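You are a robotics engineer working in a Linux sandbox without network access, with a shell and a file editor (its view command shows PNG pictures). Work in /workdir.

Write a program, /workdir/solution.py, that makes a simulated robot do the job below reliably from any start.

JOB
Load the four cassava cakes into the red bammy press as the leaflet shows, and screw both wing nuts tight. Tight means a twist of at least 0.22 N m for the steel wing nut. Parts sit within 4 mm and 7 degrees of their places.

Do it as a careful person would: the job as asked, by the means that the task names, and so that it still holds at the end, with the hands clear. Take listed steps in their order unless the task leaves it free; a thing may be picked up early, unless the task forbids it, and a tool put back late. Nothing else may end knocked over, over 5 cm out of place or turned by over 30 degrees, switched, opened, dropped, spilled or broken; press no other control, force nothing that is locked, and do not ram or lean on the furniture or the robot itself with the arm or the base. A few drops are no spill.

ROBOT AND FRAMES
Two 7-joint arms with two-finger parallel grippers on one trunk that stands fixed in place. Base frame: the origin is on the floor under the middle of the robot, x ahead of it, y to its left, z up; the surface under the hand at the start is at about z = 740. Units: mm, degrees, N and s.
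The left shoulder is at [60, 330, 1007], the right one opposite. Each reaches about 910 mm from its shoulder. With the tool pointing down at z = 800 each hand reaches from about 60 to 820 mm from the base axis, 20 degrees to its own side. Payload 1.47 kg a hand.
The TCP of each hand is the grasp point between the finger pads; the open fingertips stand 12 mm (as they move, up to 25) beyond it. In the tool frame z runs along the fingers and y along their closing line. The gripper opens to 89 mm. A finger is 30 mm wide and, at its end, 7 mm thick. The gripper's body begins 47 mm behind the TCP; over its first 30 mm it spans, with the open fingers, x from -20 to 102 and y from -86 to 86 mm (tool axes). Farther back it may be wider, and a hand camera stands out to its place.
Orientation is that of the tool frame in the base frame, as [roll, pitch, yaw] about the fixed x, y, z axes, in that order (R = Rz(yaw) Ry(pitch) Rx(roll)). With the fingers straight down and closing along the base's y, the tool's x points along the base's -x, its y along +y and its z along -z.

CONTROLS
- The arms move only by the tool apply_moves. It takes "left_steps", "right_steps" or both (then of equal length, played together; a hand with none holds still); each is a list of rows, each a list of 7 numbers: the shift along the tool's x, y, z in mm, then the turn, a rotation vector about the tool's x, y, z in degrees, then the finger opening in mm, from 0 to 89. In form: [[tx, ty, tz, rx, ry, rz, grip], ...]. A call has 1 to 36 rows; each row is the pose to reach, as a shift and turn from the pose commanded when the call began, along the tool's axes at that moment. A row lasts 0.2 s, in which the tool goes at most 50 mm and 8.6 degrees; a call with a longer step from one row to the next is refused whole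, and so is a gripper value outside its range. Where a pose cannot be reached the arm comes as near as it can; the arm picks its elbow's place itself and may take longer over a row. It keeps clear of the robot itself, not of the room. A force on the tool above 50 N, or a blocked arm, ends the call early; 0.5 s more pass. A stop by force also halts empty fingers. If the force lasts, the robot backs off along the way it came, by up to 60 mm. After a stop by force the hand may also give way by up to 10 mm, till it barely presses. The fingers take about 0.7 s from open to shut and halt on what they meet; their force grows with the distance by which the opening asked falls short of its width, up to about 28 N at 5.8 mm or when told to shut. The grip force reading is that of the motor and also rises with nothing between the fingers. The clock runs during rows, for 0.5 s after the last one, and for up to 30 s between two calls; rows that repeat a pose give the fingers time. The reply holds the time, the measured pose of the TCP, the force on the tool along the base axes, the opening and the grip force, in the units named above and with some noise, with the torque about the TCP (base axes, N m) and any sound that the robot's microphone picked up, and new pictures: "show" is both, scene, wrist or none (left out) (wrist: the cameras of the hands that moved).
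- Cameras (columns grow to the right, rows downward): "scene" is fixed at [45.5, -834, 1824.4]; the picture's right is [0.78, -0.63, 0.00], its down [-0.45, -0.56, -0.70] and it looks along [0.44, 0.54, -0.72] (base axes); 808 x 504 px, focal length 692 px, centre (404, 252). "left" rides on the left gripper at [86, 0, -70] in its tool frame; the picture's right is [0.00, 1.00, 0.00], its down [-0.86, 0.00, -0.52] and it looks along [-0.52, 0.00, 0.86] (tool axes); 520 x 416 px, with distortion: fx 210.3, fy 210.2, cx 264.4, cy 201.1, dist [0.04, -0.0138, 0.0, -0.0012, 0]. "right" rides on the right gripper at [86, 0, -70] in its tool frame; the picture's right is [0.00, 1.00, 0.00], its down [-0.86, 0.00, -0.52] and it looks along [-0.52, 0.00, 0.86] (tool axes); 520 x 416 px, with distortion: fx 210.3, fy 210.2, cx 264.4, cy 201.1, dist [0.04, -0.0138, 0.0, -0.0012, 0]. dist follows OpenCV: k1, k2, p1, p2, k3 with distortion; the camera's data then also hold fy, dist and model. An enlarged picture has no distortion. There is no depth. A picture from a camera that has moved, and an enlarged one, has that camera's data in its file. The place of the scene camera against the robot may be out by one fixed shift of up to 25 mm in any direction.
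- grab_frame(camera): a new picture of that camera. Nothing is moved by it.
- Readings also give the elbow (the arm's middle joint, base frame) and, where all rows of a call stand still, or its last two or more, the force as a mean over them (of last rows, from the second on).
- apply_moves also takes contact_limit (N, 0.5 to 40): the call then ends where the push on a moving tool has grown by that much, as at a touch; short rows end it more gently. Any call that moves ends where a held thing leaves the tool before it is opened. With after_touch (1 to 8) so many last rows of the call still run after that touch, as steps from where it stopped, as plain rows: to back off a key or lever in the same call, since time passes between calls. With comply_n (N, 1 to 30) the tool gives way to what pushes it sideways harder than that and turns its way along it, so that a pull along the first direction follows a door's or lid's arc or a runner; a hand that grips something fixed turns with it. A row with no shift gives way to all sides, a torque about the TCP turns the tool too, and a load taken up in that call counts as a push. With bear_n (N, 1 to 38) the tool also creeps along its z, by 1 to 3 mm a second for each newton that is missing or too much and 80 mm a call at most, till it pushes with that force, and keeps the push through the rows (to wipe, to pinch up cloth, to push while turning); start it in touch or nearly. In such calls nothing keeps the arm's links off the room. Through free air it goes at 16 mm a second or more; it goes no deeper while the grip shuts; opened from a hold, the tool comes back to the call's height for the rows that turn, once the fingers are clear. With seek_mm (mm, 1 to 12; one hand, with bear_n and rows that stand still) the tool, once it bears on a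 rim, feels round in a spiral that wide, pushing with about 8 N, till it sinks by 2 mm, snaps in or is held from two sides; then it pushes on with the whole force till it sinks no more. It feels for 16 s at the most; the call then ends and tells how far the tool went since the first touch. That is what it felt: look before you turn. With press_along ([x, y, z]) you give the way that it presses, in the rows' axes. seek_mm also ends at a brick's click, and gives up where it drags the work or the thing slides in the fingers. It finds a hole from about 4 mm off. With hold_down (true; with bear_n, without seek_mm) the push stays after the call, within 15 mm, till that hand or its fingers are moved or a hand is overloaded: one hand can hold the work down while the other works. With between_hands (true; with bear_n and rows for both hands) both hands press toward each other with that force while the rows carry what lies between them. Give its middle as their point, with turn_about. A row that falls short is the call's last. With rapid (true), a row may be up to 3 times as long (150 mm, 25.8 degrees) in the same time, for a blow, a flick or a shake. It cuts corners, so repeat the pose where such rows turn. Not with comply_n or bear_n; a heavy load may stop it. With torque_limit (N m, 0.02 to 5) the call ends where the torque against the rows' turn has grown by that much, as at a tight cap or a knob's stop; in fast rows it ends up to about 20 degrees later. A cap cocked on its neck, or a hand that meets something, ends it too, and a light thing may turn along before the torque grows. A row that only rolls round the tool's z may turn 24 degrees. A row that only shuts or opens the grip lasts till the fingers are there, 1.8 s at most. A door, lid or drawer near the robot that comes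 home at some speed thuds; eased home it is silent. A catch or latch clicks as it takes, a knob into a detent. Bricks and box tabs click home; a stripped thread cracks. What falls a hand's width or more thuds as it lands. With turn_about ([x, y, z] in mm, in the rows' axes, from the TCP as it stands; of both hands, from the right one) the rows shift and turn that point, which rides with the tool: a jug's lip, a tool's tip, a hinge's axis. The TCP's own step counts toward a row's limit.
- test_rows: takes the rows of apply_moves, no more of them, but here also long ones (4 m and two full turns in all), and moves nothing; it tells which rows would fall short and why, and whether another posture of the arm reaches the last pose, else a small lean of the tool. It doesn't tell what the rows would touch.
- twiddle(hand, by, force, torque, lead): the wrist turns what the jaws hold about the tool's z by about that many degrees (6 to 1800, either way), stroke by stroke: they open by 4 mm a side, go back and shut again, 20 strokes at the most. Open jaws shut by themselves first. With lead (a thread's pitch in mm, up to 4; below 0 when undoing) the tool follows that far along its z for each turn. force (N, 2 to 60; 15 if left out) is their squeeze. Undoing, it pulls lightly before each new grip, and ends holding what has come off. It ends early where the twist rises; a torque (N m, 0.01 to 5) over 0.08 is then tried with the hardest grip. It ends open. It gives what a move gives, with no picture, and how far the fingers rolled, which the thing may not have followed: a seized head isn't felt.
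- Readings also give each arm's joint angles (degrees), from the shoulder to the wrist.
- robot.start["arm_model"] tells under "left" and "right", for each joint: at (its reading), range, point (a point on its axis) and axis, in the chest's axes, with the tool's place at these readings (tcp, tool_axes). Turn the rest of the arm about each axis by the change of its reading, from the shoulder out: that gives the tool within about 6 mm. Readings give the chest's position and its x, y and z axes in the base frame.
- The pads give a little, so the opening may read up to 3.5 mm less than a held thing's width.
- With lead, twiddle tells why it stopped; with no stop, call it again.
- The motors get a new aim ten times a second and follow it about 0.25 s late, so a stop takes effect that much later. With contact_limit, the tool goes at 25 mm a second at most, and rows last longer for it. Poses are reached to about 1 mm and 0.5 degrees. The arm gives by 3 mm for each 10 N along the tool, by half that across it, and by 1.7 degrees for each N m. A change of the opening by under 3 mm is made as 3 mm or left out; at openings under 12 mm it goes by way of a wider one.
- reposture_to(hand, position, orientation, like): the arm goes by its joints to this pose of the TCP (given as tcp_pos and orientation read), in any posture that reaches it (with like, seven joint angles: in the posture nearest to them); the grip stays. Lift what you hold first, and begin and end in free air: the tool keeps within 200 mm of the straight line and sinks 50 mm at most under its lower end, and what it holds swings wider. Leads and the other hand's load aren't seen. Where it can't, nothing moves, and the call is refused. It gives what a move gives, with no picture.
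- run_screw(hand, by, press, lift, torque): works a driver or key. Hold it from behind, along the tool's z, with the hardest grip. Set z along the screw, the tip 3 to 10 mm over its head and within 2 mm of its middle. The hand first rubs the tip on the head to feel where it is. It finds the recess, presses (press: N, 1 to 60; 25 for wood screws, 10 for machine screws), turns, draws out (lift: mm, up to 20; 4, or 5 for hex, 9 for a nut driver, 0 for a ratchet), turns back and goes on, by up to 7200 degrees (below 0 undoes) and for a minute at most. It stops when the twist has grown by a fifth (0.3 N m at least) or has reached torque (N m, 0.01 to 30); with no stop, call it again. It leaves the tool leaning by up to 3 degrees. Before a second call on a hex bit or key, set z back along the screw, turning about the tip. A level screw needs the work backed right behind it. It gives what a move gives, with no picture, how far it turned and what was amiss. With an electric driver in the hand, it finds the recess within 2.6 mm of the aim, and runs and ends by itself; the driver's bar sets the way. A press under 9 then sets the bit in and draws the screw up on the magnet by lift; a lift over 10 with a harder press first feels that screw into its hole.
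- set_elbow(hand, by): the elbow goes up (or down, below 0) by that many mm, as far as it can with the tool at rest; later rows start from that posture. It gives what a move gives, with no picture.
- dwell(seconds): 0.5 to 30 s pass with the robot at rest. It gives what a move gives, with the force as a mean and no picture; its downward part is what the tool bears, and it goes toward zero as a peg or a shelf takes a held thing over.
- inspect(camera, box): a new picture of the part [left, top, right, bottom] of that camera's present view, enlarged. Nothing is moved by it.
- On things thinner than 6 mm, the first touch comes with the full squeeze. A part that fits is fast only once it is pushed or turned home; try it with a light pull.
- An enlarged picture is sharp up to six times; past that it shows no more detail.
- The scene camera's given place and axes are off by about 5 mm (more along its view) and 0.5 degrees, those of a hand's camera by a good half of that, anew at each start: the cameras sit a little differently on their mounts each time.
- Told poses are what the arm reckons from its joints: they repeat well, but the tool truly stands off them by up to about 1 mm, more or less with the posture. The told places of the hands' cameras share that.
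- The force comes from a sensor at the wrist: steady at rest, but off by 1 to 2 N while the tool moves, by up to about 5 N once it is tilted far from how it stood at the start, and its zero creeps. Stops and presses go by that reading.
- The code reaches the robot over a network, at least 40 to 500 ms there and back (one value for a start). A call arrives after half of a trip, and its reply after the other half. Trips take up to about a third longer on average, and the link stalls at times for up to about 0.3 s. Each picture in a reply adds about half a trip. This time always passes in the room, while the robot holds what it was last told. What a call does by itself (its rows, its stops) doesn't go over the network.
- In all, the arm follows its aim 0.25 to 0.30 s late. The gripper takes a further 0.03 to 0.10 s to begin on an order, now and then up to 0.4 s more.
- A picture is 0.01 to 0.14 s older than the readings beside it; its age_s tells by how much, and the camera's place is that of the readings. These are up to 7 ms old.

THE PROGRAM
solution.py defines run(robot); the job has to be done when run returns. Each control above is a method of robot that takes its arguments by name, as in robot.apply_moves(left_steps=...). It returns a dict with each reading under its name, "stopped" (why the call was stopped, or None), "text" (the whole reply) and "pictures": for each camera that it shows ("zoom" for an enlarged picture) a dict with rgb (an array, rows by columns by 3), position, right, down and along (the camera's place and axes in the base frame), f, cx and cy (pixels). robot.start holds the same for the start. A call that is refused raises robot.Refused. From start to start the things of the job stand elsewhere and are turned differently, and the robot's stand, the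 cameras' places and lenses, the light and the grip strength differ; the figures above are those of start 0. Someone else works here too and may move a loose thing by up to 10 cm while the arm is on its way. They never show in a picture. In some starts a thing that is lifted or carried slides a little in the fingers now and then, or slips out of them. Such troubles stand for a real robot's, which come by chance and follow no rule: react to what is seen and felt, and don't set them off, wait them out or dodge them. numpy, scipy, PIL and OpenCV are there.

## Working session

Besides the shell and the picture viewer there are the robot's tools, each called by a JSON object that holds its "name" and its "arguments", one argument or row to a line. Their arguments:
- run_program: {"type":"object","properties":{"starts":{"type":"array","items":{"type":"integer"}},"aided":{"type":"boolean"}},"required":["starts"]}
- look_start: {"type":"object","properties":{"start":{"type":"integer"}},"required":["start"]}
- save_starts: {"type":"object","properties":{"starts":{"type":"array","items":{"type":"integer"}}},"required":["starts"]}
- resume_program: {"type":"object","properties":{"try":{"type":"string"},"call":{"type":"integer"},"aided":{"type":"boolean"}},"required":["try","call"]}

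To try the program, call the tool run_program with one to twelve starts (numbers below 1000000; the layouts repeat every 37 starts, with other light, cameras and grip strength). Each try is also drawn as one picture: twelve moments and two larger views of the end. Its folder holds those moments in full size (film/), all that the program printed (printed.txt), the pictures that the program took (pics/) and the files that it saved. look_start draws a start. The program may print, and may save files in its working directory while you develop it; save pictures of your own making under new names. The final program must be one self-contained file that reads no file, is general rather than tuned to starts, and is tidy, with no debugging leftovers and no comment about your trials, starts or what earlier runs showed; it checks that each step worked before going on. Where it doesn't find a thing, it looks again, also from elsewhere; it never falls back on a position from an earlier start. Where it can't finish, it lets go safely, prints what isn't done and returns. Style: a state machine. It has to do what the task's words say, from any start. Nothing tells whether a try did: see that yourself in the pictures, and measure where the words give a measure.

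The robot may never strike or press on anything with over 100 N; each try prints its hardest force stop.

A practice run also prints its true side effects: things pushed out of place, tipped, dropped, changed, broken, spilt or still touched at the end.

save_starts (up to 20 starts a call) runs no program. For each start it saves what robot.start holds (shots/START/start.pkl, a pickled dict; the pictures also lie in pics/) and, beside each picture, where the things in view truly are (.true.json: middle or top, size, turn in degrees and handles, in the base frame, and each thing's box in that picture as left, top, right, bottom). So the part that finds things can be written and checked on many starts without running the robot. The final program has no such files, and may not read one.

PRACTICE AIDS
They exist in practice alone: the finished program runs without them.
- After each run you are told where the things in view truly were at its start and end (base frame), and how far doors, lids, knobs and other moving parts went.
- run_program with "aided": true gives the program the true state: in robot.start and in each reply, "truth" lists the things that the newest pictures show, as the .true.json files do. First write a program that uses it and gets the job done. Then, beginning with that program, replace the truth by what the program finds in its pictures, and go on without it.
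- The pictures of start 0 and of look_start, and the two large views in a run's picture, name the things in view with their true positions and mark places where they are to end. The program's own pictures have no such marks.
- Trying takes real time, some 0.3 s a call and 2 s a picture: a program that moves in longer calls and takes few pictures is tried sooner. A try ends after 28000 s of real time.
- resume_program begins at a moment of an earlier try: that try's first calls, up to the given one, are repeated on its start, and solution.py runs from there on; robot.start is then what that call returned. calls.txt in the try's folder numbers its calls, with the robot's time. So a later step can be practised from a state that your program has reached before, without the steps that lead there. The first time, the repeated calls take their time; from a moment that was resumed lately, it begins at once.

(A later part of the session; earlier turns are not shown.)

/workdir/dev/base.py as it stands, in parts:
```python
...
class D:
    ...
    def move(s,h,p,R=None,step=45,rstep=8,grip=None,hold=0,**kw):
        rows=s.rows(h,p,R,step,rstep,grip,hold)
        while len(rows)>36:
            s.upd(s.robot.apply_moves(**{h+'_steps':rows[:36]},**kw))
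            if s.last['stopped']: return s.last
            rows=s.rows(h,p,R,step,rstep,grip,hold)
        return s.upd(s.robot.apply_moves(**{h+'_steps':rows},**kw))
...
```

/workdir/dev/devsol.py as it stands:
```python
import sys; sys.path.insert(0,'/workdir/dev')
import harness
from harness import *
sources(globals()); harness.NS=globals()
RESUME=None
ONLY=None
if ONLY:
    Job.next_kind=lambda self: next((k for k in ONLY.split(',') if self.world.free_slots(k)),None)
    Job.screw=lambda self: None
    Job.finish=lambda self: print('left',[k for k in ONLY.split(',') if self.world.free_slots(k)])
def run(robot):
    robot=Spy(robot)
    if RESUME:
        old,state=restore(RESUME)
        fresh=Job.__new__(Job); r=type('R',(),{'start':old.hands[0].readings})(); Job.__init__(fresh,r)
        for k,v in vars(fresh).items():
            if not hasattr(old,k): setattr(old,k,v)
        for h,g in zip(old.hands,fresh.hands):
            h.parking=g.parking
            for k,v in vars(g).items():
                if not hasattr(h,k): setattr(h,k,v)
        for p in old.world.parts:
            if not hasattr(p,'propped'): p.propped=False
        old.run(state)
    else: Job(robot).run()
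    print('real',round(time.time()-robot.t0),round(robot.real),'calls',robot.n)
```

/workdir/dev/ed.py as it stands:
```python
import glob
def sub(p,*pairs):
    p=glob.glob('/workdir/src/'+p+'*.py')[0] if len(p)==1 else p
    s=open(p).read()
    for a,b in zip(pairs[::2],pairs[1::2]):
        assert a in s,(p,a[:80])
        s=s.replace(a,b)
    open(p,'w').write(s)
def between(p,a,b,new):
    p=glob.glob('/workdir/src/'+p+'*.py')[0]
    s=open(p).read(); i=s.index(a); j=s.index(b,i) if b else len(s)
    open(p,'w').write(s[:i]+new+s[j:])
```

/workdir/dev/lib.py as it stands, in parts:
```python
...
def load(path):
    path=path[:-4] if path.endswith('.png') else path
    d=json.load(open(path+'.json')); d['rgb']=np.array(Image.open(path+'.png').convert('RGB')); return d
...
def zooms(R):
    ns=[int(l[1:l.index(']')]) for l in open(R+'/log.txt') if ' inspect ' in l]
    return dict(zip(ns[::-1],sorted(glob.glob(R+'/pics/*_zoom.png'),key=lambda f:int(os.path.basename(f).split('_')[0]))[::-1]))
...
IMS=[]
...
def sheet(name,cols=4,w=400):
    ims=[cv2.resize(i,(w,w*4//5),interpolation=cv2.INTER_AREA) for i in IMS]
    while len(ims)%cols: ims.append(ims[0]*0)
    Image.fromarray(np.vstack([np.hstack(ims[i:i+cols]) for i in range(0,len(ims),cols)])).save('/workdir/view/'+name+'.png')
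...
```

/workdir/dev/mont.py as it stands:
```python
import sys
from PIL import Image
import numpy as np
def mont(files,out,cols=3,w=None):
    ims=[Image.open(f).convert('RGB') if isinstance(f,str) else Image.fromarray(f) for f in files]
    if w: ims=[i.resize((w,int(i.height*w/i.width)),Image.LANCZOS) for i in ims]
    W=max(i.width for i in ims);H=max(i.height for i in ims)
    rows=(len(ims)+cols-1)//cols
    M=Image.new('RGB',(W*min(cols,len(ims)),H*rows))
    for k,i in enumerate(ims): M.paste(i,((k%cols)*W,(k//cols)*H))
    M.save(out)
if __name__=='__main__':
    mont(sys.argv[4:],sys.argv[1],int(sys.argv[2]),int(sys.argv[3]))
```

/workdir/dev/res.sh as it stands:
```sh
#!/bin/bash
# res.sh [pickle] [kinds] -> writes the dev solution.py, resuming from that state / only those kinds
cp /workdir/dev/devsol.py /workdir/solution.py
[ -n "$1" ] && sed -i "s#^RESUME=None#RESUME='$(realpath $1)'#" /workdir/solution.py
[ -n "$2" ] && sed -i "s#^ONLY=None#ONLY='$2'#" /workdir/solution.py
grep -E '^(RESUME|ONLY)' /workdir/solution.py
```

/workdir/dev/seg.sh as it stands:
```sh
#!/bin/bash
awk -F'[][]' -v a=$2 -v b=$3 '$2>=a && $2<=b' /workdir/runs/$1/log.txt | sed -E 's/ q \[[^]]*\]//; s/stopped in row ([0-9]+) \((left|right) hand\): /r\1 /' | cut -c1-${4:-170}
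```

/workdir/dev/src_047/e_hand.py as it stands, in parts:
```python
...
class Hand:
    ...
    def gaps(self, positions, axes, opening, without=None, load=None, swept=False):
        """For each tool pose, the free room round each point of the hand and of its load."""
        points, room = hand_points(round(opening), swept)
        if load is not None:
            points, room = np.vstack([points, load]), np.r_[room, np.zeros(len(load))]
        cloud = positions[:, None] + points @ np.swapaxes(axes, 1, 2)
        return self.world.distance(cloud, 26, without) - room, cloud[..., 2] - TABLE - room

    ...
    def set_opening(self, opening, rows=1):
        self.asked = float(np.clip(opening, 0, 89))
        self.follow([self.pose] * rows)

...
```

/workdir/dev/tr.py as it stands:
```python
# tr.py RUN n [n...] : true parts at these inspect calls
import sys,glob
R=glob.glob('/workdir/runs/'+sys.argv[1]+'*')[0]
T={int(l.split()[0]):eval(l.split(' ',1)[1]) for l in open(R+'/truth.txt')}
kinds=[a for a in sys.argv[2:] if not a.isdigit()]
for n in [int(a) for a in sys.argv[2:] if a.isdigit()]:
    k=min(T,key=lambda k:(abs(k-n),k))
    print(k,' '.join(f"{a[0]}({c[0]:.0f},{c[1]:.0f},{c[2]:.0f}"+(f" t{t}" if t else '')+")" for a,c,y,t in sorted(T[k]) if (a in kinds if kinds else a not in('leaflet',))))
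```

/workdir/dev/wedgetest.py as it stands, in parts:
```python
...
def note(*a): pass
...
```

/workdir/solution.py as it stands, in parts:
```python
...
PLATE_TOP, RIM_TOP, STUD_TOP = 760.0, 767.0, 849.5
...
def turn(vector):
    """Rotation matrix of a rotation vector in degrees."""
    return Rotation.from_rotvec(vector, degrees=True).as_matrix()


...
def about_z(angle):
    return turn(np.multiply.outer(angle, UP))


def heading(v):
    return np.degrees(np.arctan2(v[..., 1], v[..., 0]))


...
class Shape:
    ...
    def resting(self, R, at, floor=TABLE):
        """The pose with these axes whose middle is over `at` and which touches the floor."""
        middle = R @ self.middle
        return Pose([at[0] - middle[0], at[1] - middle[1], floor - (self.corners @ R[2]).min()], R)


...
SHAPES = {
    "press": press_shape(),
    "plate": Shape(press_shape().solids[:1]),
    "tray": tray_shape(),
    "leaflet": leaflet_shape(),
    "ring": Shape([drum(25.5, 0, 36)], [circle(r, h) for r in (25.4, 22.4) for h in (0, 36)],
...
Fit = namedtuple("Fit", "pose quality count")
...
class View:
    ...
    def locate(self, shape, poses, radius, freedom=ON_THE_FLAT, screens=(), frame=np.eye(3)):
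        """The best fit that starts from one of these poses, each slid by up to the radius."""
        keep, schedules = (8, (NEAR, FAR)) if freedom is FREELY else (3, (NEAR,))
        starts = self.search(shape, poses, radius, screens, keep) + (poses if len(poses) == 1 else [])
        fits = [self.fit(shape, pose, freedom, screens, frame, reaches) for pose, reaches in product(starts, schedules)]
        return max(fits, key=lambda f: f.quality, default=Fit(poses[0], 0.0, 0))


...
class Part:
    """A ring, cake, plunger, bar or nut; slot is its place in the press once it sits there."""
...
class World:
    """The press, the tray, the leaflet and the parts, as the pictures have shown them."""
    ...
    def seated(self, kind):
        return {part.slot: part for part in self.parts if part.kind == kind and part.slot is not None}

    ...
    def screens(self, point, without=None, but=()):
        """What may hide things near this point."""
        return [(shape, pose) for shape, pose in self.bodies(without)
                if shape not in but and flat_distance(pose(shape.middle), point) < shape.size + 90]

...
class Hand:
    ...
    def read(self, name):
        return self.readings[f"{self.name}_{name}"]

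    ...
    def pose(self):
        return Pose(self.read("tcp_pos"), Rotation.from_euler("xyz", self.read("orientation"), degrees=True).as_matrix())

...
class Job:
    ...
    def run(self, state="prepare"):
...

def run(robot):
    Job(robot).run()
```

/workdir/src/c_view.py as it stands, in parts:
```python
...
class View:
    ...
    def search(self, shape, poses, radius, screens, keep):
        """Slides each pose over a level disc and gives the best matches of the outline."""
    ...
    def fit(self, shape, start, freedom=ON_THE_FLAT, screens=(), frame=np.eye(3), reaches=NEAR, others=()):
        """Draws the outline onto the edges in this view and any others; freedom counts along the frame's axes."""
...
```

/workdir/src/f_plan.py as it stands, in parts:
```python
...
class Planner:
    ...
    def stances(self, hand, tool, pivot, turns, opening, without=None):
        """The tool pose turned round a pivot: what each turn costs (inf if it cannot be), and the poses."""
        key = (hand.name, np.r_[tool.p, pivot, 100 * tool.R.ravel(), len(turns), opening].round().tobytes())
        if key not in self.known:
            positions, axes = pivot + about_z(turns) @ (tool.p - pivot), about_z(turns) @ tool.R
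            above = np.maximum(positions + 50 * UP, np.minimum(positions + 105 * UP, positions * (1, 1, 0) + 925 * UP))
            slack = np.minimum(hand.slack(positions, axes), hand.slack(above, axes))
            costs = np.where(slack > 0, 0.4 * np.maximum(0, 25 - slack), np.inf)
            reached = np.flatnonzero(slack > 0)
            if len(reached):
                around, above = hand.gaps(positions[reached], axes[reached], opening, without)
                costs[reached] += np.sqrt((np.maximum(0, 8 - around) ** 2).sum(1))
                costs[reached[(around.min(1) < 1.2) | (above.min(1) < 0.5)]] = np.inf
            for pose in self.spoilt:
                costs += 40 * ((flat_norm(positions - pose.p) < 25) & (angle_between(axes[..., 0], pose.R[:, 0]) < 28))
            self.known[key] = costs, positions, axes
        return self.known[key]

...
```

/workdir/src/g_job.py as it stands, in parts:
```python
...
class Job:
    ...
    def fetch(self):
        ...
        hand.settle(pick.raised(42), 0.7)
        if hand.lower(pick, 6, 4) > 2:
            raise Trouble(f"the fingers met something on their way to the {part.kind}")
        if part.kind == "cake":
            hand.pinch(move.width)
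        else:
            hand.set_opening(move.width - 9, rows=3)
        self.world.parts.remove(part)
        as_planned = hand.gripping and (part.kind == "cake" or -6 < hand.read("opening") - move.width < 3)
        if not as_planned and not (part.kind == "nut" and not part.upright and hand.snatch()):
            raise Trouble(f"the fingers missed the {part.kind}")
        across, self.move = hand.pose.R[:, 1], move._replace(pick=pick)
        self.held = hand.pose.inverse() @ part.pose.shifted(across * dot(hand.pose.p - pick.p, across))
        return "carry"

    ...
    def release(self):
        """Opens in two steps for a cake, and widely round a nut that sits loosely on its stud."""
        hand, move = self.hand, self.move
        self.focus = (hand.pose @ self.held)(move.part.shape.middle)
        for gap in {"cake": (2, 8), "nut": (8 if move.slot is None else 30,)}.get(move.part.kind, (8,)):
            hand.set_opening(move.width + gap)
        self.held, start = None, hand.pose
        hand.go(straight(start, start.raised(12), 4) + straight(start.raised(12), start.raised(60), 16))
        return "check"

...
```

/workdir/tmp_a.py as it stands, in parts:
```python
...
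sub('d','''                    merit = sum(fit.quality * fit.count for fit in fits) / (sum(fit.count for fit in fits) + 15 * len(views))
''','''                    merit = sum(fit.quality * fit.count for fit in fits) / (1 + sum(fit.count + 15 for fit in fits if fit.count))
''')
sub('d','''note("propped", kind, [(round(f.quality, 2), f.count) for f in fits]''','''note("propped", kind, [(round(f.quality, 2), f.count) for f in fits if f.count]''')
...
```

```bash
cd /workdir; python - <<'E'
import sys; sys.path.insert(0,'/workdir/dev')
from ed import *
sub('d','''                    merit = sum(fit.quality * fit.count for fit in fits) / (1 + sum(fit.count + 15 for fit in fits if fit.count))
''','''                    counts = np.array([fit.count for fit in fits])
                    merit = counts @ [fit.quality for fit in fits] / (1 + (counts + 15)[counts > 0].sum())
''')
E
dev/res.sh runs/047_start5037/st/148_search.pkl cake; sed -n '146,150p' runs/047_start5037/calls.txt | cut -c1-150; grep -n "^\[14[6-9]\]" runs/047_start5037/log.txt | cut -c1-120
```

```text
RESUME='/workdir/runs/047_start5037/st/148_search.pkl'
ONLY='cake'
146 320.0 s inspect
147 321.4 s apply_moves
148 323.7 s apply_moves
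149 325.7 s apply_moves
150 325.8 s inspect
244:[146] r inspect [152, 146, 372, 322]
245:[146] # held 0.23 83 [-16.75   0.77  -0.68] lean 25.1
246:[147] r apply 1  t321 [653.0, -241.8, 861.0] [179.9, 0.2, 40.1] F [0.0, 0.4, 0.2] op 50.0 49.6 0.1 q [12, 31, -4, 92
247:[148] r apply 8  t324 [653.0, -241.8, 931.4] [179.8, 0.1, 40.1] F [0.1, 0.4, 0.2] op 50.0 49.6 0.0 q [12, 27, -4, 87
248:[148] == search real 348
249:[149] r apply 4  t326 [647.2, -248.0, 905.4] [-179.8, 0.1, 48.2] F [-0.2, 0.7, 0.3] op 89.0 88.4 0.0 q [10, 27, -3, 
```

{"name": "resume_program", "arguments": {
  "try": "047_start5037",
  "call": 148,
  "aided": true
}}

```text
start 5037: the program ran to its end; ended at 576 s after 70 calls; force stops 0; side effects: none; picture: runs/048_start5037/film.png
truly, at the start (base frame, mm): press ring middle [676.0, 221.0, 758.0], turned -105.0 degrees; cassava cake middle [628.0, -384.0, 755.0], turned -116.0 degrees; wooden plunger middle [627.0, 286.0, 760.0], turned -138.0 degrees; press ring middle [651.0, 88.0, 758.0], turned 52.0 degrees; cassava cake middle [593.0, -456.0, 755.0], turned -116.0 degrees; wooden plunger middle [775.0, 67.0, 760.0], turned -129.0 degrees; press ring middle [725.0, 125.0, 758.0], turned 136.0 degrees; cassava cake middle [700.0, -418.0, 755.0], turned -116.0 degrees; wooden plunger middle [759.0, -19.0, 760.0], turned -80.0 degrees; press ring middle [455.0, 233.0, 758.0], turned -39.0 degrees; cassava cake middle [665.0, -491.0, 755.0], turned -116.0 degrees; wooden plunger middle [735.0, -276.0, 760.0], turned -98.0 degrees; press bar middle [531.0, -95.0, 749.0], turned -88.0 degrees; steel wing nut middle [616.0, 166.0, 749.0], turned 62.0 degrees; steel wing nut middle [767.0, -341.0, 751.0], turned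 -91.0 degrees
truly, at the end (base frame, mm): press ring middle [663.0, -43.0, 778.0], turned -125.0 degrees; cassava cake middle [665.0, -173.0, 771.0], turned -98.0 degrees; wooden plunger middle [627.0, 286.0, 760.0], turned -138.0 degrees; press ring middle [664.0, -174.0, 778.0], turned 33.0 degrees; cassava cake middle [665.0, -239.0, 781.0], turned -34.0 degrees; wooden plunger middle [775.0, 67.0, 760.0], turned -129.0 degrees; press ring middle [663.0, -108.0, 778.0], turned 117.0 degrees; cassava cake middle [664.0, -109.0, 771.0], turned -84.0 degrees; wooden plunger middle [759.0, -19.0, 760.0], turned -80.0 degrees; press ring middle [665.0, -239.0, 778.0], turned -89.0 degrees; cassava cake middle [665.0, -491.0, 755.0], turned -116.0 degrees; wooden plunger middle [735.0, -276.0, 760.0], turned -98.0 degrees; press bar middle [531.0, -95.0, 749.0], turned -88.0 degrees; steel wing nut middle [616.0, 166.0, 749.0], turned 62.0 degrees; steel wing nut middle [767.0, -341.0, 751.0], turned -91.0 degrees; blue enamel tray middle [646.0, -437.0, 746.0], turned -116.0 degrees
left ['cake']
real 242 178 calls 218
```

```bash
cd /workdir; grep -E "# |==" runs/048_start5037/log.txt | cut -c1-150 | head -60; cat > tmp_a.py <<'E'
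import sys; sys.path.insert(0,'/workdir/dev')
from lib import *
R='runs/048_start5037'; Z=zooms(R)
for n in sorted(Z)[:3]:
    im=load(Z[n])['rgb'].copy(); h,w=im.shape[:2]; IMS.append(im[h//4:3*h//4,w//4:3*w//4])
sheet('stray',3,600)
E
python tmp_a.py
```

```text
[148] == search real 0
[150] # target 0.74 179 [-0.81 -0.67  0.09]
[150] # in slot cake 0 0.48 58 [-0.29 -1.17  0.73] lean 0.3
[150] # target 0.0 0 [0. 0. 0.]
[150] # in slot cake 3 0.0 0 [0. 0. 0.] lean 0.0
[150] # missing ['cake']
[152] # target 0.7 187 [-0.06 -0.57  0.27]
[152] # in slot cake 0 0.31 49 [ 0.08 -1.62  0.26] lean 0.2
[152] # target 0.57 68 [-1.35 -1.87  0.03]
[152] # in slot cake 3 0.0 0 [0. 0. 0.] lean 0.0
[152] # missing ['cake']
[155] # target 0.61 179 [-0.1   0.49  0.23]
[155] # in slot cake 0 0.37 52 [ 0.77  2.   -0.72] lean 0.2
[155] # target 0.66 59 [ 0.05 -0.17  0.01]
[155] # in slot cake 3 0.0 0 [0. 0. 0.] lean 0.0
[155] # missing ['cake']
[155] # propped cake [(0.48, 93), (0.45, 106), (0.33, 100)] [ 654.85 -249.2   779.83] 74 gap -2.8 merit 0.37
[155] # propped cake [(0.47, 111), (0.28, 115), (0.37, 114)] [ 659.23 -245.36  790.38] 74 gap -1.4 merit 0.33
[155] # propped cake [(0.45, 66), (0.68, 63), (0.32, 72)] [ 662.89 -243.74  790.83] 35 gap -1.4 merit 0.39
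[155] # propped cake [(0.46, 63), (0.64, 58), (0.41, 66)] [ 663.41 -242.27  791.36] 28 gap -1.1 merit 0.4
[155] # propped cake [(0.37, 93), (0.37, 87), (0.33, 93)] [ 664.81 -245.54  783.99] 92 gap -1.3 merit 0.3
[155] # propped cake [(0.37, 93), (0.37, 87), (0.33, 93)] [ 664.81 -245.54  783.99] 92 gap -1.3 merit 0.3
[155] # propped cake [(0.6, 58), (0.6, 68), (0.39, 96)] [ 661.31 -241.56  794.33] 22 gap -1.3 merit 0.42
[155] # propped cake [(0.49, 71), (0.47, 72), (0.38, 78)] [ 661.9  -242.87  791.53] 18 gap -1.4 merit 0.37
[155] # propped cake [(0.21, 107), (0.41, 93), (0.21, 119)] [ 671.05 -240.93  796.87] 35 gap -0.9 merit 0.23
[155] # propped cake [] [ 689.14 -257.7   740.9 ] 39 gap -19.8 merit 0.0
[155] # propped cake [(0.25, 127), (0.33, 119), (0.29, 117)] [ 665.42 -238.55  797.08] 56 gap -1.3 merit 0.26
[155] # propped cake [(0.3, 130), (0.38, 129), (0.35, 111)] [ 666.41 -240.57  797.47] 52 gap -1.3 merit 0.31
[155] # propped cake [(0.67, 84), (0.55, 85), (0.39, 100)] [ 663.23 -241.76  795.03] 29 gap -1.3 merit 0.45
[155] # propped cake [(0.49, 72), (0.6, 87), (0.37, 75)] [ 663.73 -242.4   793.33] 30 gap -1.3 merit 0.41
[155] # propped cake [(0.51, 100), (0.5, 88), (0.43, 79)] [ 662.03 -243.5   782.06] 92 gap -1.1 merit 0.41
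[155] # propped cake [(0.51, 102), (0.51, 88), (0.44, 81)] [ 662.   -243.47  782.08] 92 gap -1.2 merit 0.42
[155] # propped cake [(0.49, 85), (0.46, 67), (0.2, 111)] [ 664.89 -246.26  786.66] 38 gap -1.2 merit 0.31
[155] # propped cake [(0.35, 101), (0.51, 91), (0.29, 117)] [ 662.82 -242.94  798.22] 36 gap -0.6 merit 0.32
[155] # propped cake [(0.47, 115)] [ 867.2  -337.32  750.27] 49 gap -11.7 merit 0.41
[155] # propped cake [(0.45, 133)] [ 870.09 -330.19  749.92] 56 gap -12.7 merit 0.4
[155] # propped cake [(0.57, 80), (0.46, 87), (0.54, 78)] [ 663.01 -242.52  793.03] 34 gap -0.8 merit 0.44
[155] # propped cake [(0.37, 51), (0.32, 95), (0.44, 72)] [ 658.5  -242.11  779.63] 40 gap -1.4 merit 0.31
[155] # propped cake [(0.36, 112), (0.32, 121), (0.51, 92)] [ 663.82 -242.29  798.73] 41 gap -0.9 merit 0.34
[155] # propped cake [(0.33, 51), (0.79, 68), (0.3, 43)] [ 653.96 -234.85  765.62] 40 gap -9.9 merit 0.4
[155] # propped cake [(0.36, 118), (0.14, 132), (0.37, 126)] [ 667.2  -240.75  803.77] 76 gap -1.4 merit 0.26
[155] # propped cake [(0.21, 87), (0.4, 95), (0.31, 108)] [ 663.13 -237.94  788.2 ] 71 gap -1.3 merit 0.27
[155] # propped cake [(0.58, 88), (0.39, 93), (0.42, 88)] [ 664.45 -239.56  798.05] 18 gap -1.4 merit 0.39
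[155] # propped cake [(0.36, 83), (0.31, 78), (0.34, 73)] [ 662.26 -239.78  787.48] 15 gap -1.4 merit 0.28
[155] # propped cake [(0.84, 19), (0.35, 97), (0.61, 80)] [ 663.18 -113.14  798.76] 22 gap -1.4 merit 0.41
[155] # propped cake [(0.8, 20), (0.31, 98), (0.62, 82)] [ 663.18 -113.18  798.79] 21 gap -1.2 merit 0.39
[155] == nudge real 33
[158] # nudged: height 17.5
[161] # nudged: height 17.5
[164] # nudged: height 17.4
[167] # nudged: height 17.4
[170] # nudged: height 17.5
[172] == search real 85
[174] # target 0.68 182 [0.3  2.02 0.54]
[174] # in slot cake 0 0.4 58 [-1.11 -0.12  0.29] lean 0.4
[174] # target 0.0 0 [0. 0. 0.]
[174] # in slot cake 3 0.0 0 [0. 0. 0.] lean 0.0
[174] # missing ['cake']
[176] # target 0.64 183 [ 0.25 -0.25 -0.01]
[176] # in slot cake 0 0.28 58 [ 1.08 -0.95  0.11] lean 0.1
```

View /workdir/view/stray.png

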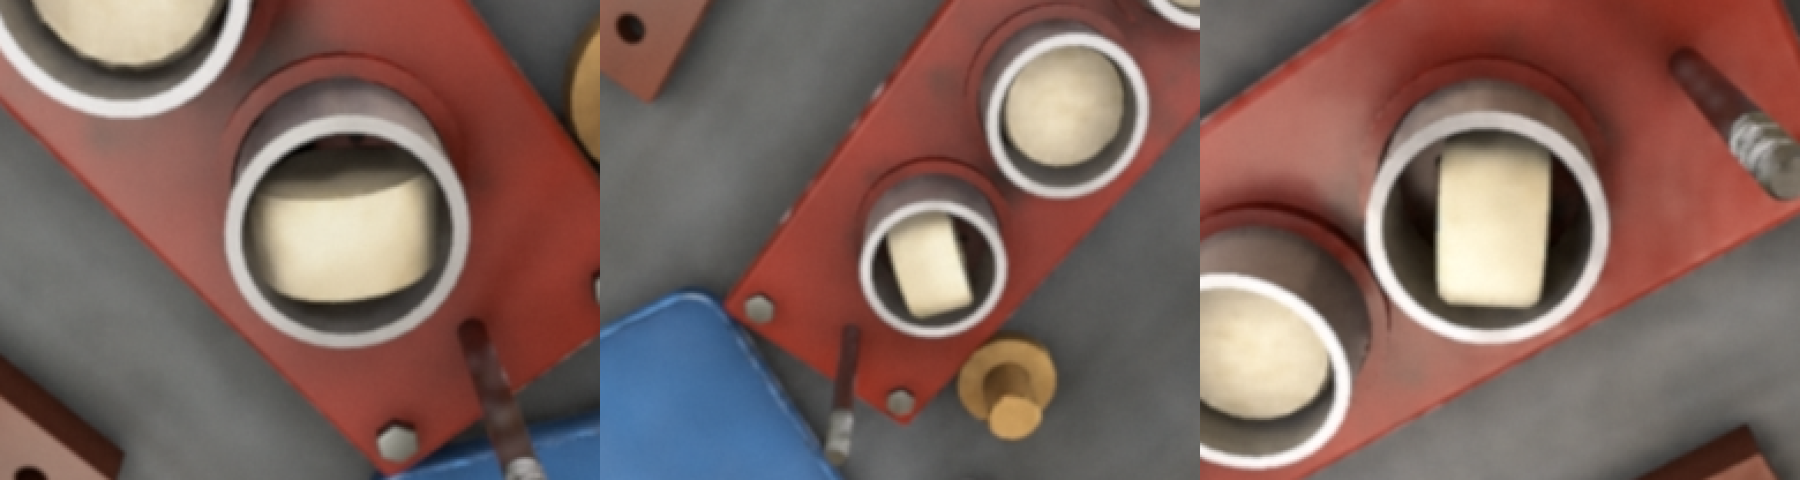

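```bash
cd /workdir; cat > dev/hook_edge.py <<'E'
_fp=World.find_propped; _refit=World.refit
def fp(self,views,kind):
    if kind!='cake' or getattr(self,'did',0): return _fp(self,views,kind)
    self.did=1; shape=SHAPES['cake']; ring=self.seated('ring')[0]; v=views[-1]
    poses=[shape.resting(about_z(a)@turn([90,0,0]),ring.pose.p,PLATE_TOP) for a in range(0,360,5)]
    fits=[v.locate(shape,poses,2,(1,1,0.1,1,1,5),self.screens(ring.pose.p)) for v in views]
    note('edge',[(round(f.quality,2),f.count,f.pose(shape.middle),round(heading(f.pose.axis))) for f in fits])
    p=Part('cake',fits[-1].pose,propped=True); p.forced=1; self.parts.append(p)
def refit(self,view,part):
    f=_refit(self,view,part)
    if getattr(part,'forced',0): note('refit',f.quality,f.count,f.pose(part.shape.middle),f.pose.lean); return Fit(part.pose,1.0,100)
    return f
World.find_propped=fp; World.refit=refit
E
dev/res.sh runs/047_start5037/st/148_search.pkl cake; python - <<'P'
s=open('/workdir/solution.py').read()
open('/workdir/solution.py','w').write(s.replace('def run(robot):',open('/workdir/dev/hook_edge.py').read()+'\ndef run(robot):'))
P
```

```text
RESUME='/workdir/runs/047_start5037/st/148_search.pkl'
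ONLY='cake'
```

{"name": "resume_program", "arguments": {
  "try": "047_start5037",
  "call": 148,
  "aided": true
}}

```text
start 5037: the program ran to its end; ended at 853 s after 239 calls; force stops 0; side effects: none; picture: runs/049_start5037/film.png
truly, at the start (base frame, mm): press ring middle [676.0, 221.0, 758.0], turned -105.0 degrees; cassava cake middle [628.0, -384.0, 755.0], turned -116.0 degrees; wooden plunger middle [627.0, 286.0, 760.0], turned -138.0 degrees; press ring middle [651.0, 88.0, 758.0], turned 52.0 degrees; cassava cake middle [593.0, -456.0, 755.0], turned -116.0 degrees; wooden plunger middle [775.0, 67.0, 760.0], turned -129.0 degrees; press ring middle [725.0, 125.0, 758.0], turned 136.0 degrees; cassava cake middle [700.0, -418.0, 755.0], turned -116.0 degrees; wooden plunger middle [759.0, -19.0, 760.0], turned -80.0 degrees; press ring middle [455.0, 233.0, 758.0], turned -39.0 degrees; cassava cake middle [665.0, -491.0, 755.0], turned -116.0 degrees; wooden plunger middle [735.0, -276.0, 760.0], turned -98.0 degrees; press bar middle [531.0, -95.0, 749.0], turned -88.0 degrees; steel wing nut middle [616.0, 166.0, 749.0], turned 62.0 degrees; steel wing nut middle [767.0, -341.0, 751.0], turned -91.0 degrees
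truly, at the end (base frame, mm): 
Step 'search' did not work out: 0
Step 'search' did not work out: 0
Step 'search' did not work out: 0
Step 'search' did not work out: 0
Step 'search' did not work out: 0
Step 'search' did not work out: 0
Step 'search' did not work out: 0
Step 'search' did not work out: 0
Step 'search' did not work out: 0
Step 'search' did not work out: 0
Step 'search' did not work out: 0
Step 'search' did not work out: 0
Step 'search' did not work out: 0
Step 'search' did not work out: 0
Step 'search' did not work out: 0
Step 'search' did not work out: 0
Step 'search' did not work out: 0
Step 'search' did not work out: 0
Step 'search' did not work out: 0
Step 'search' did not work out: 0
Step 'search' did not work out: 0
Step 'search' did not work out: 0
Step 'search' did not work out: 0
Step 'search' did not work out: 0
left ['cake']
real 396 315 calls 387
```

```bash
cd /workdir; R=$(ls -d runs/049*); grep -E "# |==" $R/log.txt | grep -vE "propped|target|in slot cake 3" | cut -c1-220 | head -60
```

```text
[148] == search real 0
[150] # in slot cake 0 0.45 58 [-0.09 -1.76  0.05] lean 0.4
[150] # missing ['cake']
[152] # in slot cake 0 0.28 46 [-0.27 -1.81 -0.01] lean 0.1
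[152] # missing ['cake']
[155] # in slot cake 0 0.34 58 [ 0.3   2.16 -0.61] lean 0.1
[155] # missing ['cake']
[155] # edge [(0.57, 98, array([ 662.77, -243.79,  781.01]), 56), (0.51, 88, array([ 662.47, -243.08,  781.  ]), -127), (0.42, 77, array([ 662.12, -243.45,  781.01]), 55)]
[155] == choose real 15
[155] # move cake right None 88 [ 662.12 -243.45  781.01] 90 tilt 10 58
[155] == fetch real 17
[157] # refit 0.7012987012987013 77 [ 662.28 -243.33  780.99] 91.22638386590954
[157] # pick shift [0. 0. 0.] [0. 0. 0.] gap 2.5
[162] == carry real 28
[163] == set_down real 33
[164] # held 0.35 105 [-5.27 -0.68 -5.04] lean 45.5
[164] == let_go real 33
[165] == release real 37
[168] == check real 42
[169] == search real 43
[171] # in slot cake 0 0.0 0 [0. 0. 0.] lean 0.0
[171] # missing ['cake']
[173] # in slot cake 0 0.0 0 [0. 0. 0.] lean 0.0
[173] # missing ['cake']
[176] # in slot cake 0 0.0 0 [0. 0. 0.] lean 0.0
[176] # missing ['cake']
[176] == choose real 58
[176] # move cake right 0 16 [ 664.55 -493.06  755.  ] 0 tilt 5 5
[176] == fetch real 58
[178] # pick shift [-0.55  1.9   0.  ] [0. 0. 0.] gap 8.9
[183] == carry real 70
[184] == set_in real 74
[185] # held 0.83 96 [ 0.9   0.24 -0.57] lean 0.1
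[185] # new goal None [395.83   8.61 774.64] 7
[185] == carry real 75
[186] == set_down real 78
[187] # held 0.92 96 [-0.42  0.45  0.04] lean 1.9
[189] == release real 82
[192] == check real 85
[193] == search real 85
[195] # in slot cake 0 0.0 0 [0. 0. 0.] lean 0.0
[195] # missing ['cake']
[200] # in slot cake 0 0.0 0 [0. 0. 0.] lean 0.0
[200] # missing ['cake']
[203] # in slot cake 0 0.0 0 [0. 0. 0.] lean 0.0
[203] # missing ['cake']
[203] # TROUBLE 0
[203] == recover real 101
[204] == search real 102
[206] # in slot cake 0 0.0 0 [0. 0. 0.] lean 0.0
[206] # missing ['cake']
[208] # in slot cake 0 0.0 0 [0. 0. 0.] lean 0.0
[208] # missing ['cake']
[211] # in slot cake 0 0.0 0 [0. 0. 0.] lean 0.0
[211] # missing ['cake']
[211] # TROUBLE 0
[211] == recover real 113
[212] == search real 114
[214] # in slot cake 0 0.0 0 [0. 0. 0.] lean 0.0
[214] # missing ['cake']
```

```bash
cd /workdir; R=runs/049_start5037; dev/seg.sh 049_start5037 158 168 170; python dev/tr.py 049_start5037 157 164 169 171 176 185 195 cake,ring; cat > tmp_a.py <<'E'
import sys; sys.path.insert(0,'/workdir/dev')
from lib import *
R='runs/049_start5037'; Z=zooms(R)
for n in (157,164,169,171,173,176,185,195):
    IMS.append(load(Z[n])['rgb'])
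sheet('stray',4,450)
E
python tmp_a.py
```

```text
[158] r apply 3  t351 [663.5, -241.3, 837.5] [179.8, 9.6, 55.1] F [0.0, 0.5, 0.5] op 56.0 55.6 0.1 
[159] r apply 11 {'contact_limit': 6} t354 [663.8, -241.1, 795.4] [179.7, 10.3, 55.1] F [-0.2, 0.8, 0.1] op 56.0 55.6 0.0 
[160] r apply 3  t356 [663.8, -241.3, 795.4] [179.7, 10.3, 55.1] F [-0.2, 0.6, 0.2] op 45.0 50.8 16.7 
[161] r apply 3  t357 [663.8, -241.3, 795.4] [179.6, 10.2, 55.1] F [0.0, 0.7, 0.2] op 38.0 50.8 27.3 
[162] r apply 3  t359 [663.8, -241.3, 795.4] [179.6, 10.3, 55.1] F [0.0, 0.8, 0.1] op 38.0 50.8 27.0 
[162] == carry real 28
[163] r apply 22  t364 [397.6, -90.0, 819.4] [-179.6, -57.9, 89.8] F [0.3, -0.5, -0.6] op 38.0 50.8 27.2 
[163] == set_down real 33
[164] r inspect [147, 171, 377, 355]
[164] # held 0.35 105 [-5.27 -0.68 -5.04] lean 45.5
[164] == let_go real 33
[165] r apply 17 {'contact_limit': 3} t368 [397.9, -89.8, 777.5] [-179.6, -57.9, 89.8] F [0.4, -0.5, -0.3] op 38.0 50.8 27.4 r16 the force on the tool changed by as much 
[165] == release real 37
[166] r apply 1  t370 [397.8, -89.8, 777.5] [-179.6, -57.9, 89.8] F [0.5, -0.2, 0.0] op 44.0 50.8 17.4 
[167] r apply 1  t371 [398.0, -89.9, 777.4] [-179.4, -58.4, 89.6] F [0.5, -0.5, -0.5] op 50.0 50.8 2.7 
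[168] r apply 9  t374 [397.6, -90.3, 836.9] [-179.3, -58.3, 89.4] F [0.3, -0.4, -0.8] op 50.0 50.8 27.1 
[168] == check real 42
157 
164 
169 
169 
169 
169 
169 
```

View /workdir/view/stray.png

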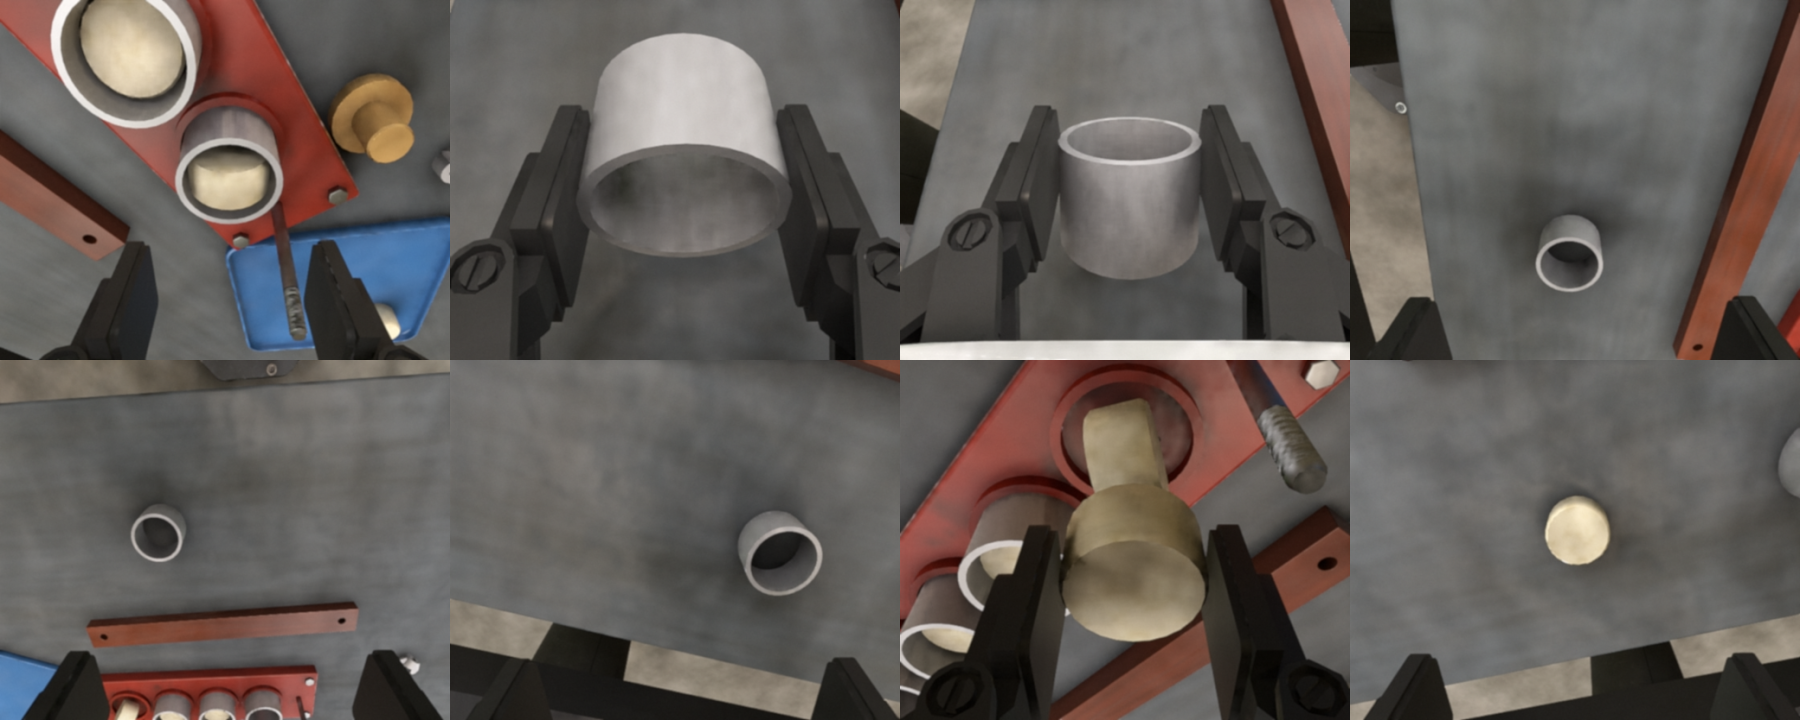

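```bash
cd /workdir; python - <<'E'
import sys; sys.path.insert(0,'/workdir/dev')
from ed import *
sub('f','''                around, above = hand.gaps(positions[reached], axes[reached], opening, without)
''','''                swept = without is not None and without.propped
                around, above = hand.gaps(positions[reached], axes[reached], opening, without, swept=swept)
''')
sub('g','''        as_planned = hand.gripping and (part.kind == "cake" or -6 < hand.read("opening") - move.width < 3)
''','''        as_planned = hand.gripping and (-9 if part.kind == "cake" else -6) < hand.read("opening") - move.width < 3
''')
sub('g','''        for gap in {"cake": (2, 8), "nut": (8 if move.slot is None else 30,)}.get(move.part.kind, (8,)):
            hand.set_opening(move.width + gap)
''','''        width = max(move.width, hand.read("opening"))
        for gap in {"cake": (2, 8), "nut": (8 if move.slot is None else 30,)}.get(move.part.kind, (8,)):
            hand.set_opening(width + gap)
''')
E
grep -h -A6 "== fetch" runs/04[2-7]_*/log.txt >/dev/null; python - <<'E'
import glob,re
import numpy as np
v=[]
for f in glob.glob('/workdir/runs/04[2-7]_*/log.txt'):
    kind=None; prev=None
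    for l in open(f):
        if '# move' in l: kind=l.split()[3]
        m=re.search(r' op (\S+) (\S+) (\S+) q',l)
        if m: prev=m
        if '== carry' in l and kind=='cake' and prev: v.append((float(prev[2]),float(prev[3]))); kind=None
print(len(v),np.percentile(v,[0,1,50,99,100],axis=0))
E
```

```text
287 [[37.2    1.   ]
 [37.986  1.186]
 [38.8    2.1  ]
 [39.2    3.1  ]
 [39.3    4.7  ]]
```

{"name": "resume_program", "arguments": {
  "try": "047_start5037",
  "call": 148,
  "aided": true
}}

```text
start 5037: the program ran to its end; ended at 703 s after 166 calls; force stops 0; side effects: none; picture: runs/050_start5037/film.png
truly, at the start (base frame, mm): press ring middle [676.0, 221.0, 758.0], turned -105.0 degrees; cassava cake middle [628.0, -384.0, 755.0], turned -116.0 degrees; wooden plunger middle [627.0, 286.0, 760.0], turned -138.0 degrees; press ring middle [651.0, 88.0, 758.0], turned 52.0 degrees; cassava cake middle [593.0, -456.0, 755.0], turned -116.0 degrees; wooden plunger middle [775.0, 67.0, 760.0], turned -129.0 degrees; press ring middle [725.0, 125.0, 758.0], turned 136.0 degrees; cassava cake middle [700.0, -418.0, 755.0], turned -116.0 degrees; wooden plunger middle [759.0, -19.0, 760.0], turned -80.0 degrees; press ring middle [455.0, 233.0, 758.0], turned -39.0 degrees; cassava cake middle [665.0, -491.0, 755.0], turned -116.0 degrees; wooden plunger middle [735.0, -276.0, 760.0], turned -98.0 degrees; press bar middle [531.0, -95.0, 749.0], turned -88.0 degrees; steel wing nut middle [616.0, 166.0, 749.0], turned 62.0 degrees; steel wing nut middle [767.0, -341.0, 751.0], turned -91.0 degrees
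truly, at the end (base frame, mm): press ring middle [663.0, -43.0, 778.0], turned -125.0 degrees; cassava cake middle [665.0, -173.0, 771.0], turned -98.0 degrees; wooden plunger middle [627.0, 286.0, 760.0], turned -138.0 degrees; press ring middle [664.0, -174.0, 778.0], turned 33.0 degrees; cassava cake middle [662.0, -243.0, 781.0], turned -33.0 degrees; wooden plunger middle [775.0, 67.0, 760.0], turned -129.0 degrees; press ring middle [663.0, -108.0, 778.0], turned 117.0 degrees; cassava cake middle [664.0, -109.0, 771.0], turned -84.0 degrees; wooden plunger middle [759.0, -19.0, 760.0], turned -80.0 degrees; press ring middle [663.0, -242.0, 778.0], turned -92.0 degrees; cassava cake middle [662.0, -43.0, 771.0], turned -85.0 degrees; wooden plunger middle [394.0, -171.0, 760.0], turned -79.0 degrees; press bar middle [531.0, -95.0, 749.0], turned -88.0 degrees; steel wing nut middle [616.0, 166.0, 749.0], turned 62.0 degrees; steel wing nut middle [767.0, -341.0, 751.0], turned -91.0 degrees; blue enamel tray middle [646.0, -437.0, 746.0], turned -116.0 degrees
Step 'fetch' did not work out: the fingers missed the cake
left ['cake']
real 381 232 calls 314
```

```bash
cd /workdir; R=$(ls -d runs/050*); grep -E "# |==" $R/log.txt | grep -vE "propped|target|in slot cake 3" | cut -c1-120 | head -50; dev/seg.sh 050_start5037 158 164 170
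```

```text
[148] == search real 0
[150] # in slot cake 0 0.48 58 [-1.74 -0.15  1.08] lean 0.1
[150] # missing ['cake']
[152] # in slot cake 0 0.29 48 [-0.1  -1.73  0.11] lean 0.2
[152] # missing ['cake']
[155] # in slot cake 0 0.33 58 [ 0.42  1.87 -0.07] lean 0.1
[155] # missing ['cake']
[155] # edge [(0.57, 99, array([ 662.28, -243.37,  781.  ]), 56), (0.49, 89, array([ 662.17, -243.06,  781.01]), -126), 
[155] == choose real 15
[155] # move cake right None 123 [ 662.1  -243.39  781.01] 90 tilt 20 20
[155] == fetch real 19
[157] # refit 0.3804347826086957 92 [ 662.43 -243.36  781.26] 87.4939831052987
[157] # pick shift [0. 0. 0.] [0. 0. 0.] gap 2.1
[165] # TROUBLE the fingers missed the cake
[165] == recover real 35
[167] == search real 37
[169] # in slot cake 0 0.29 58 [0.16 1.83 0.19] lean 0.1
[169] # missing ['cake']
[171] # in slot cake 0 0.5 40 [-1.72 -0.27 -0.17] lean 0.0
[171] # missing ['cake']
[174] # in slot cake 0 0.52 58 [-2.02 -0.23  0.37] lean 0.1
[174] # missing ['cake']
[174] == choose real 72
[174] # move cake right 3 17 [ 665.33 -493.49  755.  ] 0 tilt 5 5
[174] == fetch real 73
[176] # pick shift [-1.41  1.8   0.  ] [ 0. -0.  0.] gap 6.2
[182] == carry real 91
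[183] == set_in real 97
[184] # held 0.85 85 [ 0.83  0.83 -1.31] lean 0.7
[189] # lowered: off [-0.    0.19  0.51] lift 30.1
[189] == release real 106
[192] == check real 109
[193] == choose real 110
[193] # move plunger right None 6 [ 734.66 -277.19  760.  ] 0 tilt 0 0
[193] == fetch real 112
[195] # pick shift [-0.27 -0.31  0.  ] [-0.  0.  0.] gap 6.1
[198] == carry real 119
[199] == set_down real 125
[200] # held 0.9 114 [-1.2   0.54  0.47] lean 1.3
[202] == release real 129
[204] == check real 131
[205] == choose real 131
[205] == survey real 133
[229] # missing [] p[757 -20]0 p[627 284]0 p[775  66]0 n[ 767 -343]0 c[ 663 -243]25 p[ 393 -172]0 b[529 -95]0 n[616 164]
[229] == choose real 172
[229] == survey real 173
[250] # missing [] p[759 -22]0 p[628 285]0 p[775  65]0 n[ 768 -345]0 c[ 663 -243]25 p[ 393 -172]0 n[614 163]89 b[530 -97
[250] == choose real 205
[250] == survey real 205
[270] # missing [] p[757 -20]0 p[627 286]0 p[773  66]0 c[ 661 -244]25 p[ 391 -169]0 n[614 164]91 b[529 -95]0 n[ 766 -342
[158] r apply 3  t349 [666.4, -245.6, 868.0] [-179.9, -20.1, -34.9] F [0.9, -0.2, 0.1] op 36.0 35.6 0.0 
[159] r apply 11 {'contact_limit': 6} t352 [665.7, -246.7, 827.0] [179.7, -19.7, -34.8] F [0.9, 0.0, 0.3] op 36.0 35.6 0.1 
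[160] r apply 3  t354 [665.8, -246.7, 827.2] [179.7, -19.8, -34.8] F [0.8, 0.1, 0.3] op 25.0 24.8 0.0 
[161] r apply 3  t355 [665.8, -246.7, 827.5] [179.7, -19.8, -34.8] F [0.7, 0.0, 1.4] op 18.0 18.0 0.6 
[162] r apply 3  t356 [665.9, -246.7, 827.5] [179.7, -19.8, -34.8] F [0.9, 0.0, 1.7] op 18.0 18.0 0.3 
[163] r apply 3  t358 [665.9, -246.7, 827.6] [179.7, -19.8, -34.8] F [0.7, -0.1, 0.0] op 25.0 24.8 0.1 
[164] r apply 3  t360 [665.8, -246.5, 827.9] [179.7, -19.8, -34.8] F [0.9, 0.0, 2.2] op 16.5 16.0 0.5 
```

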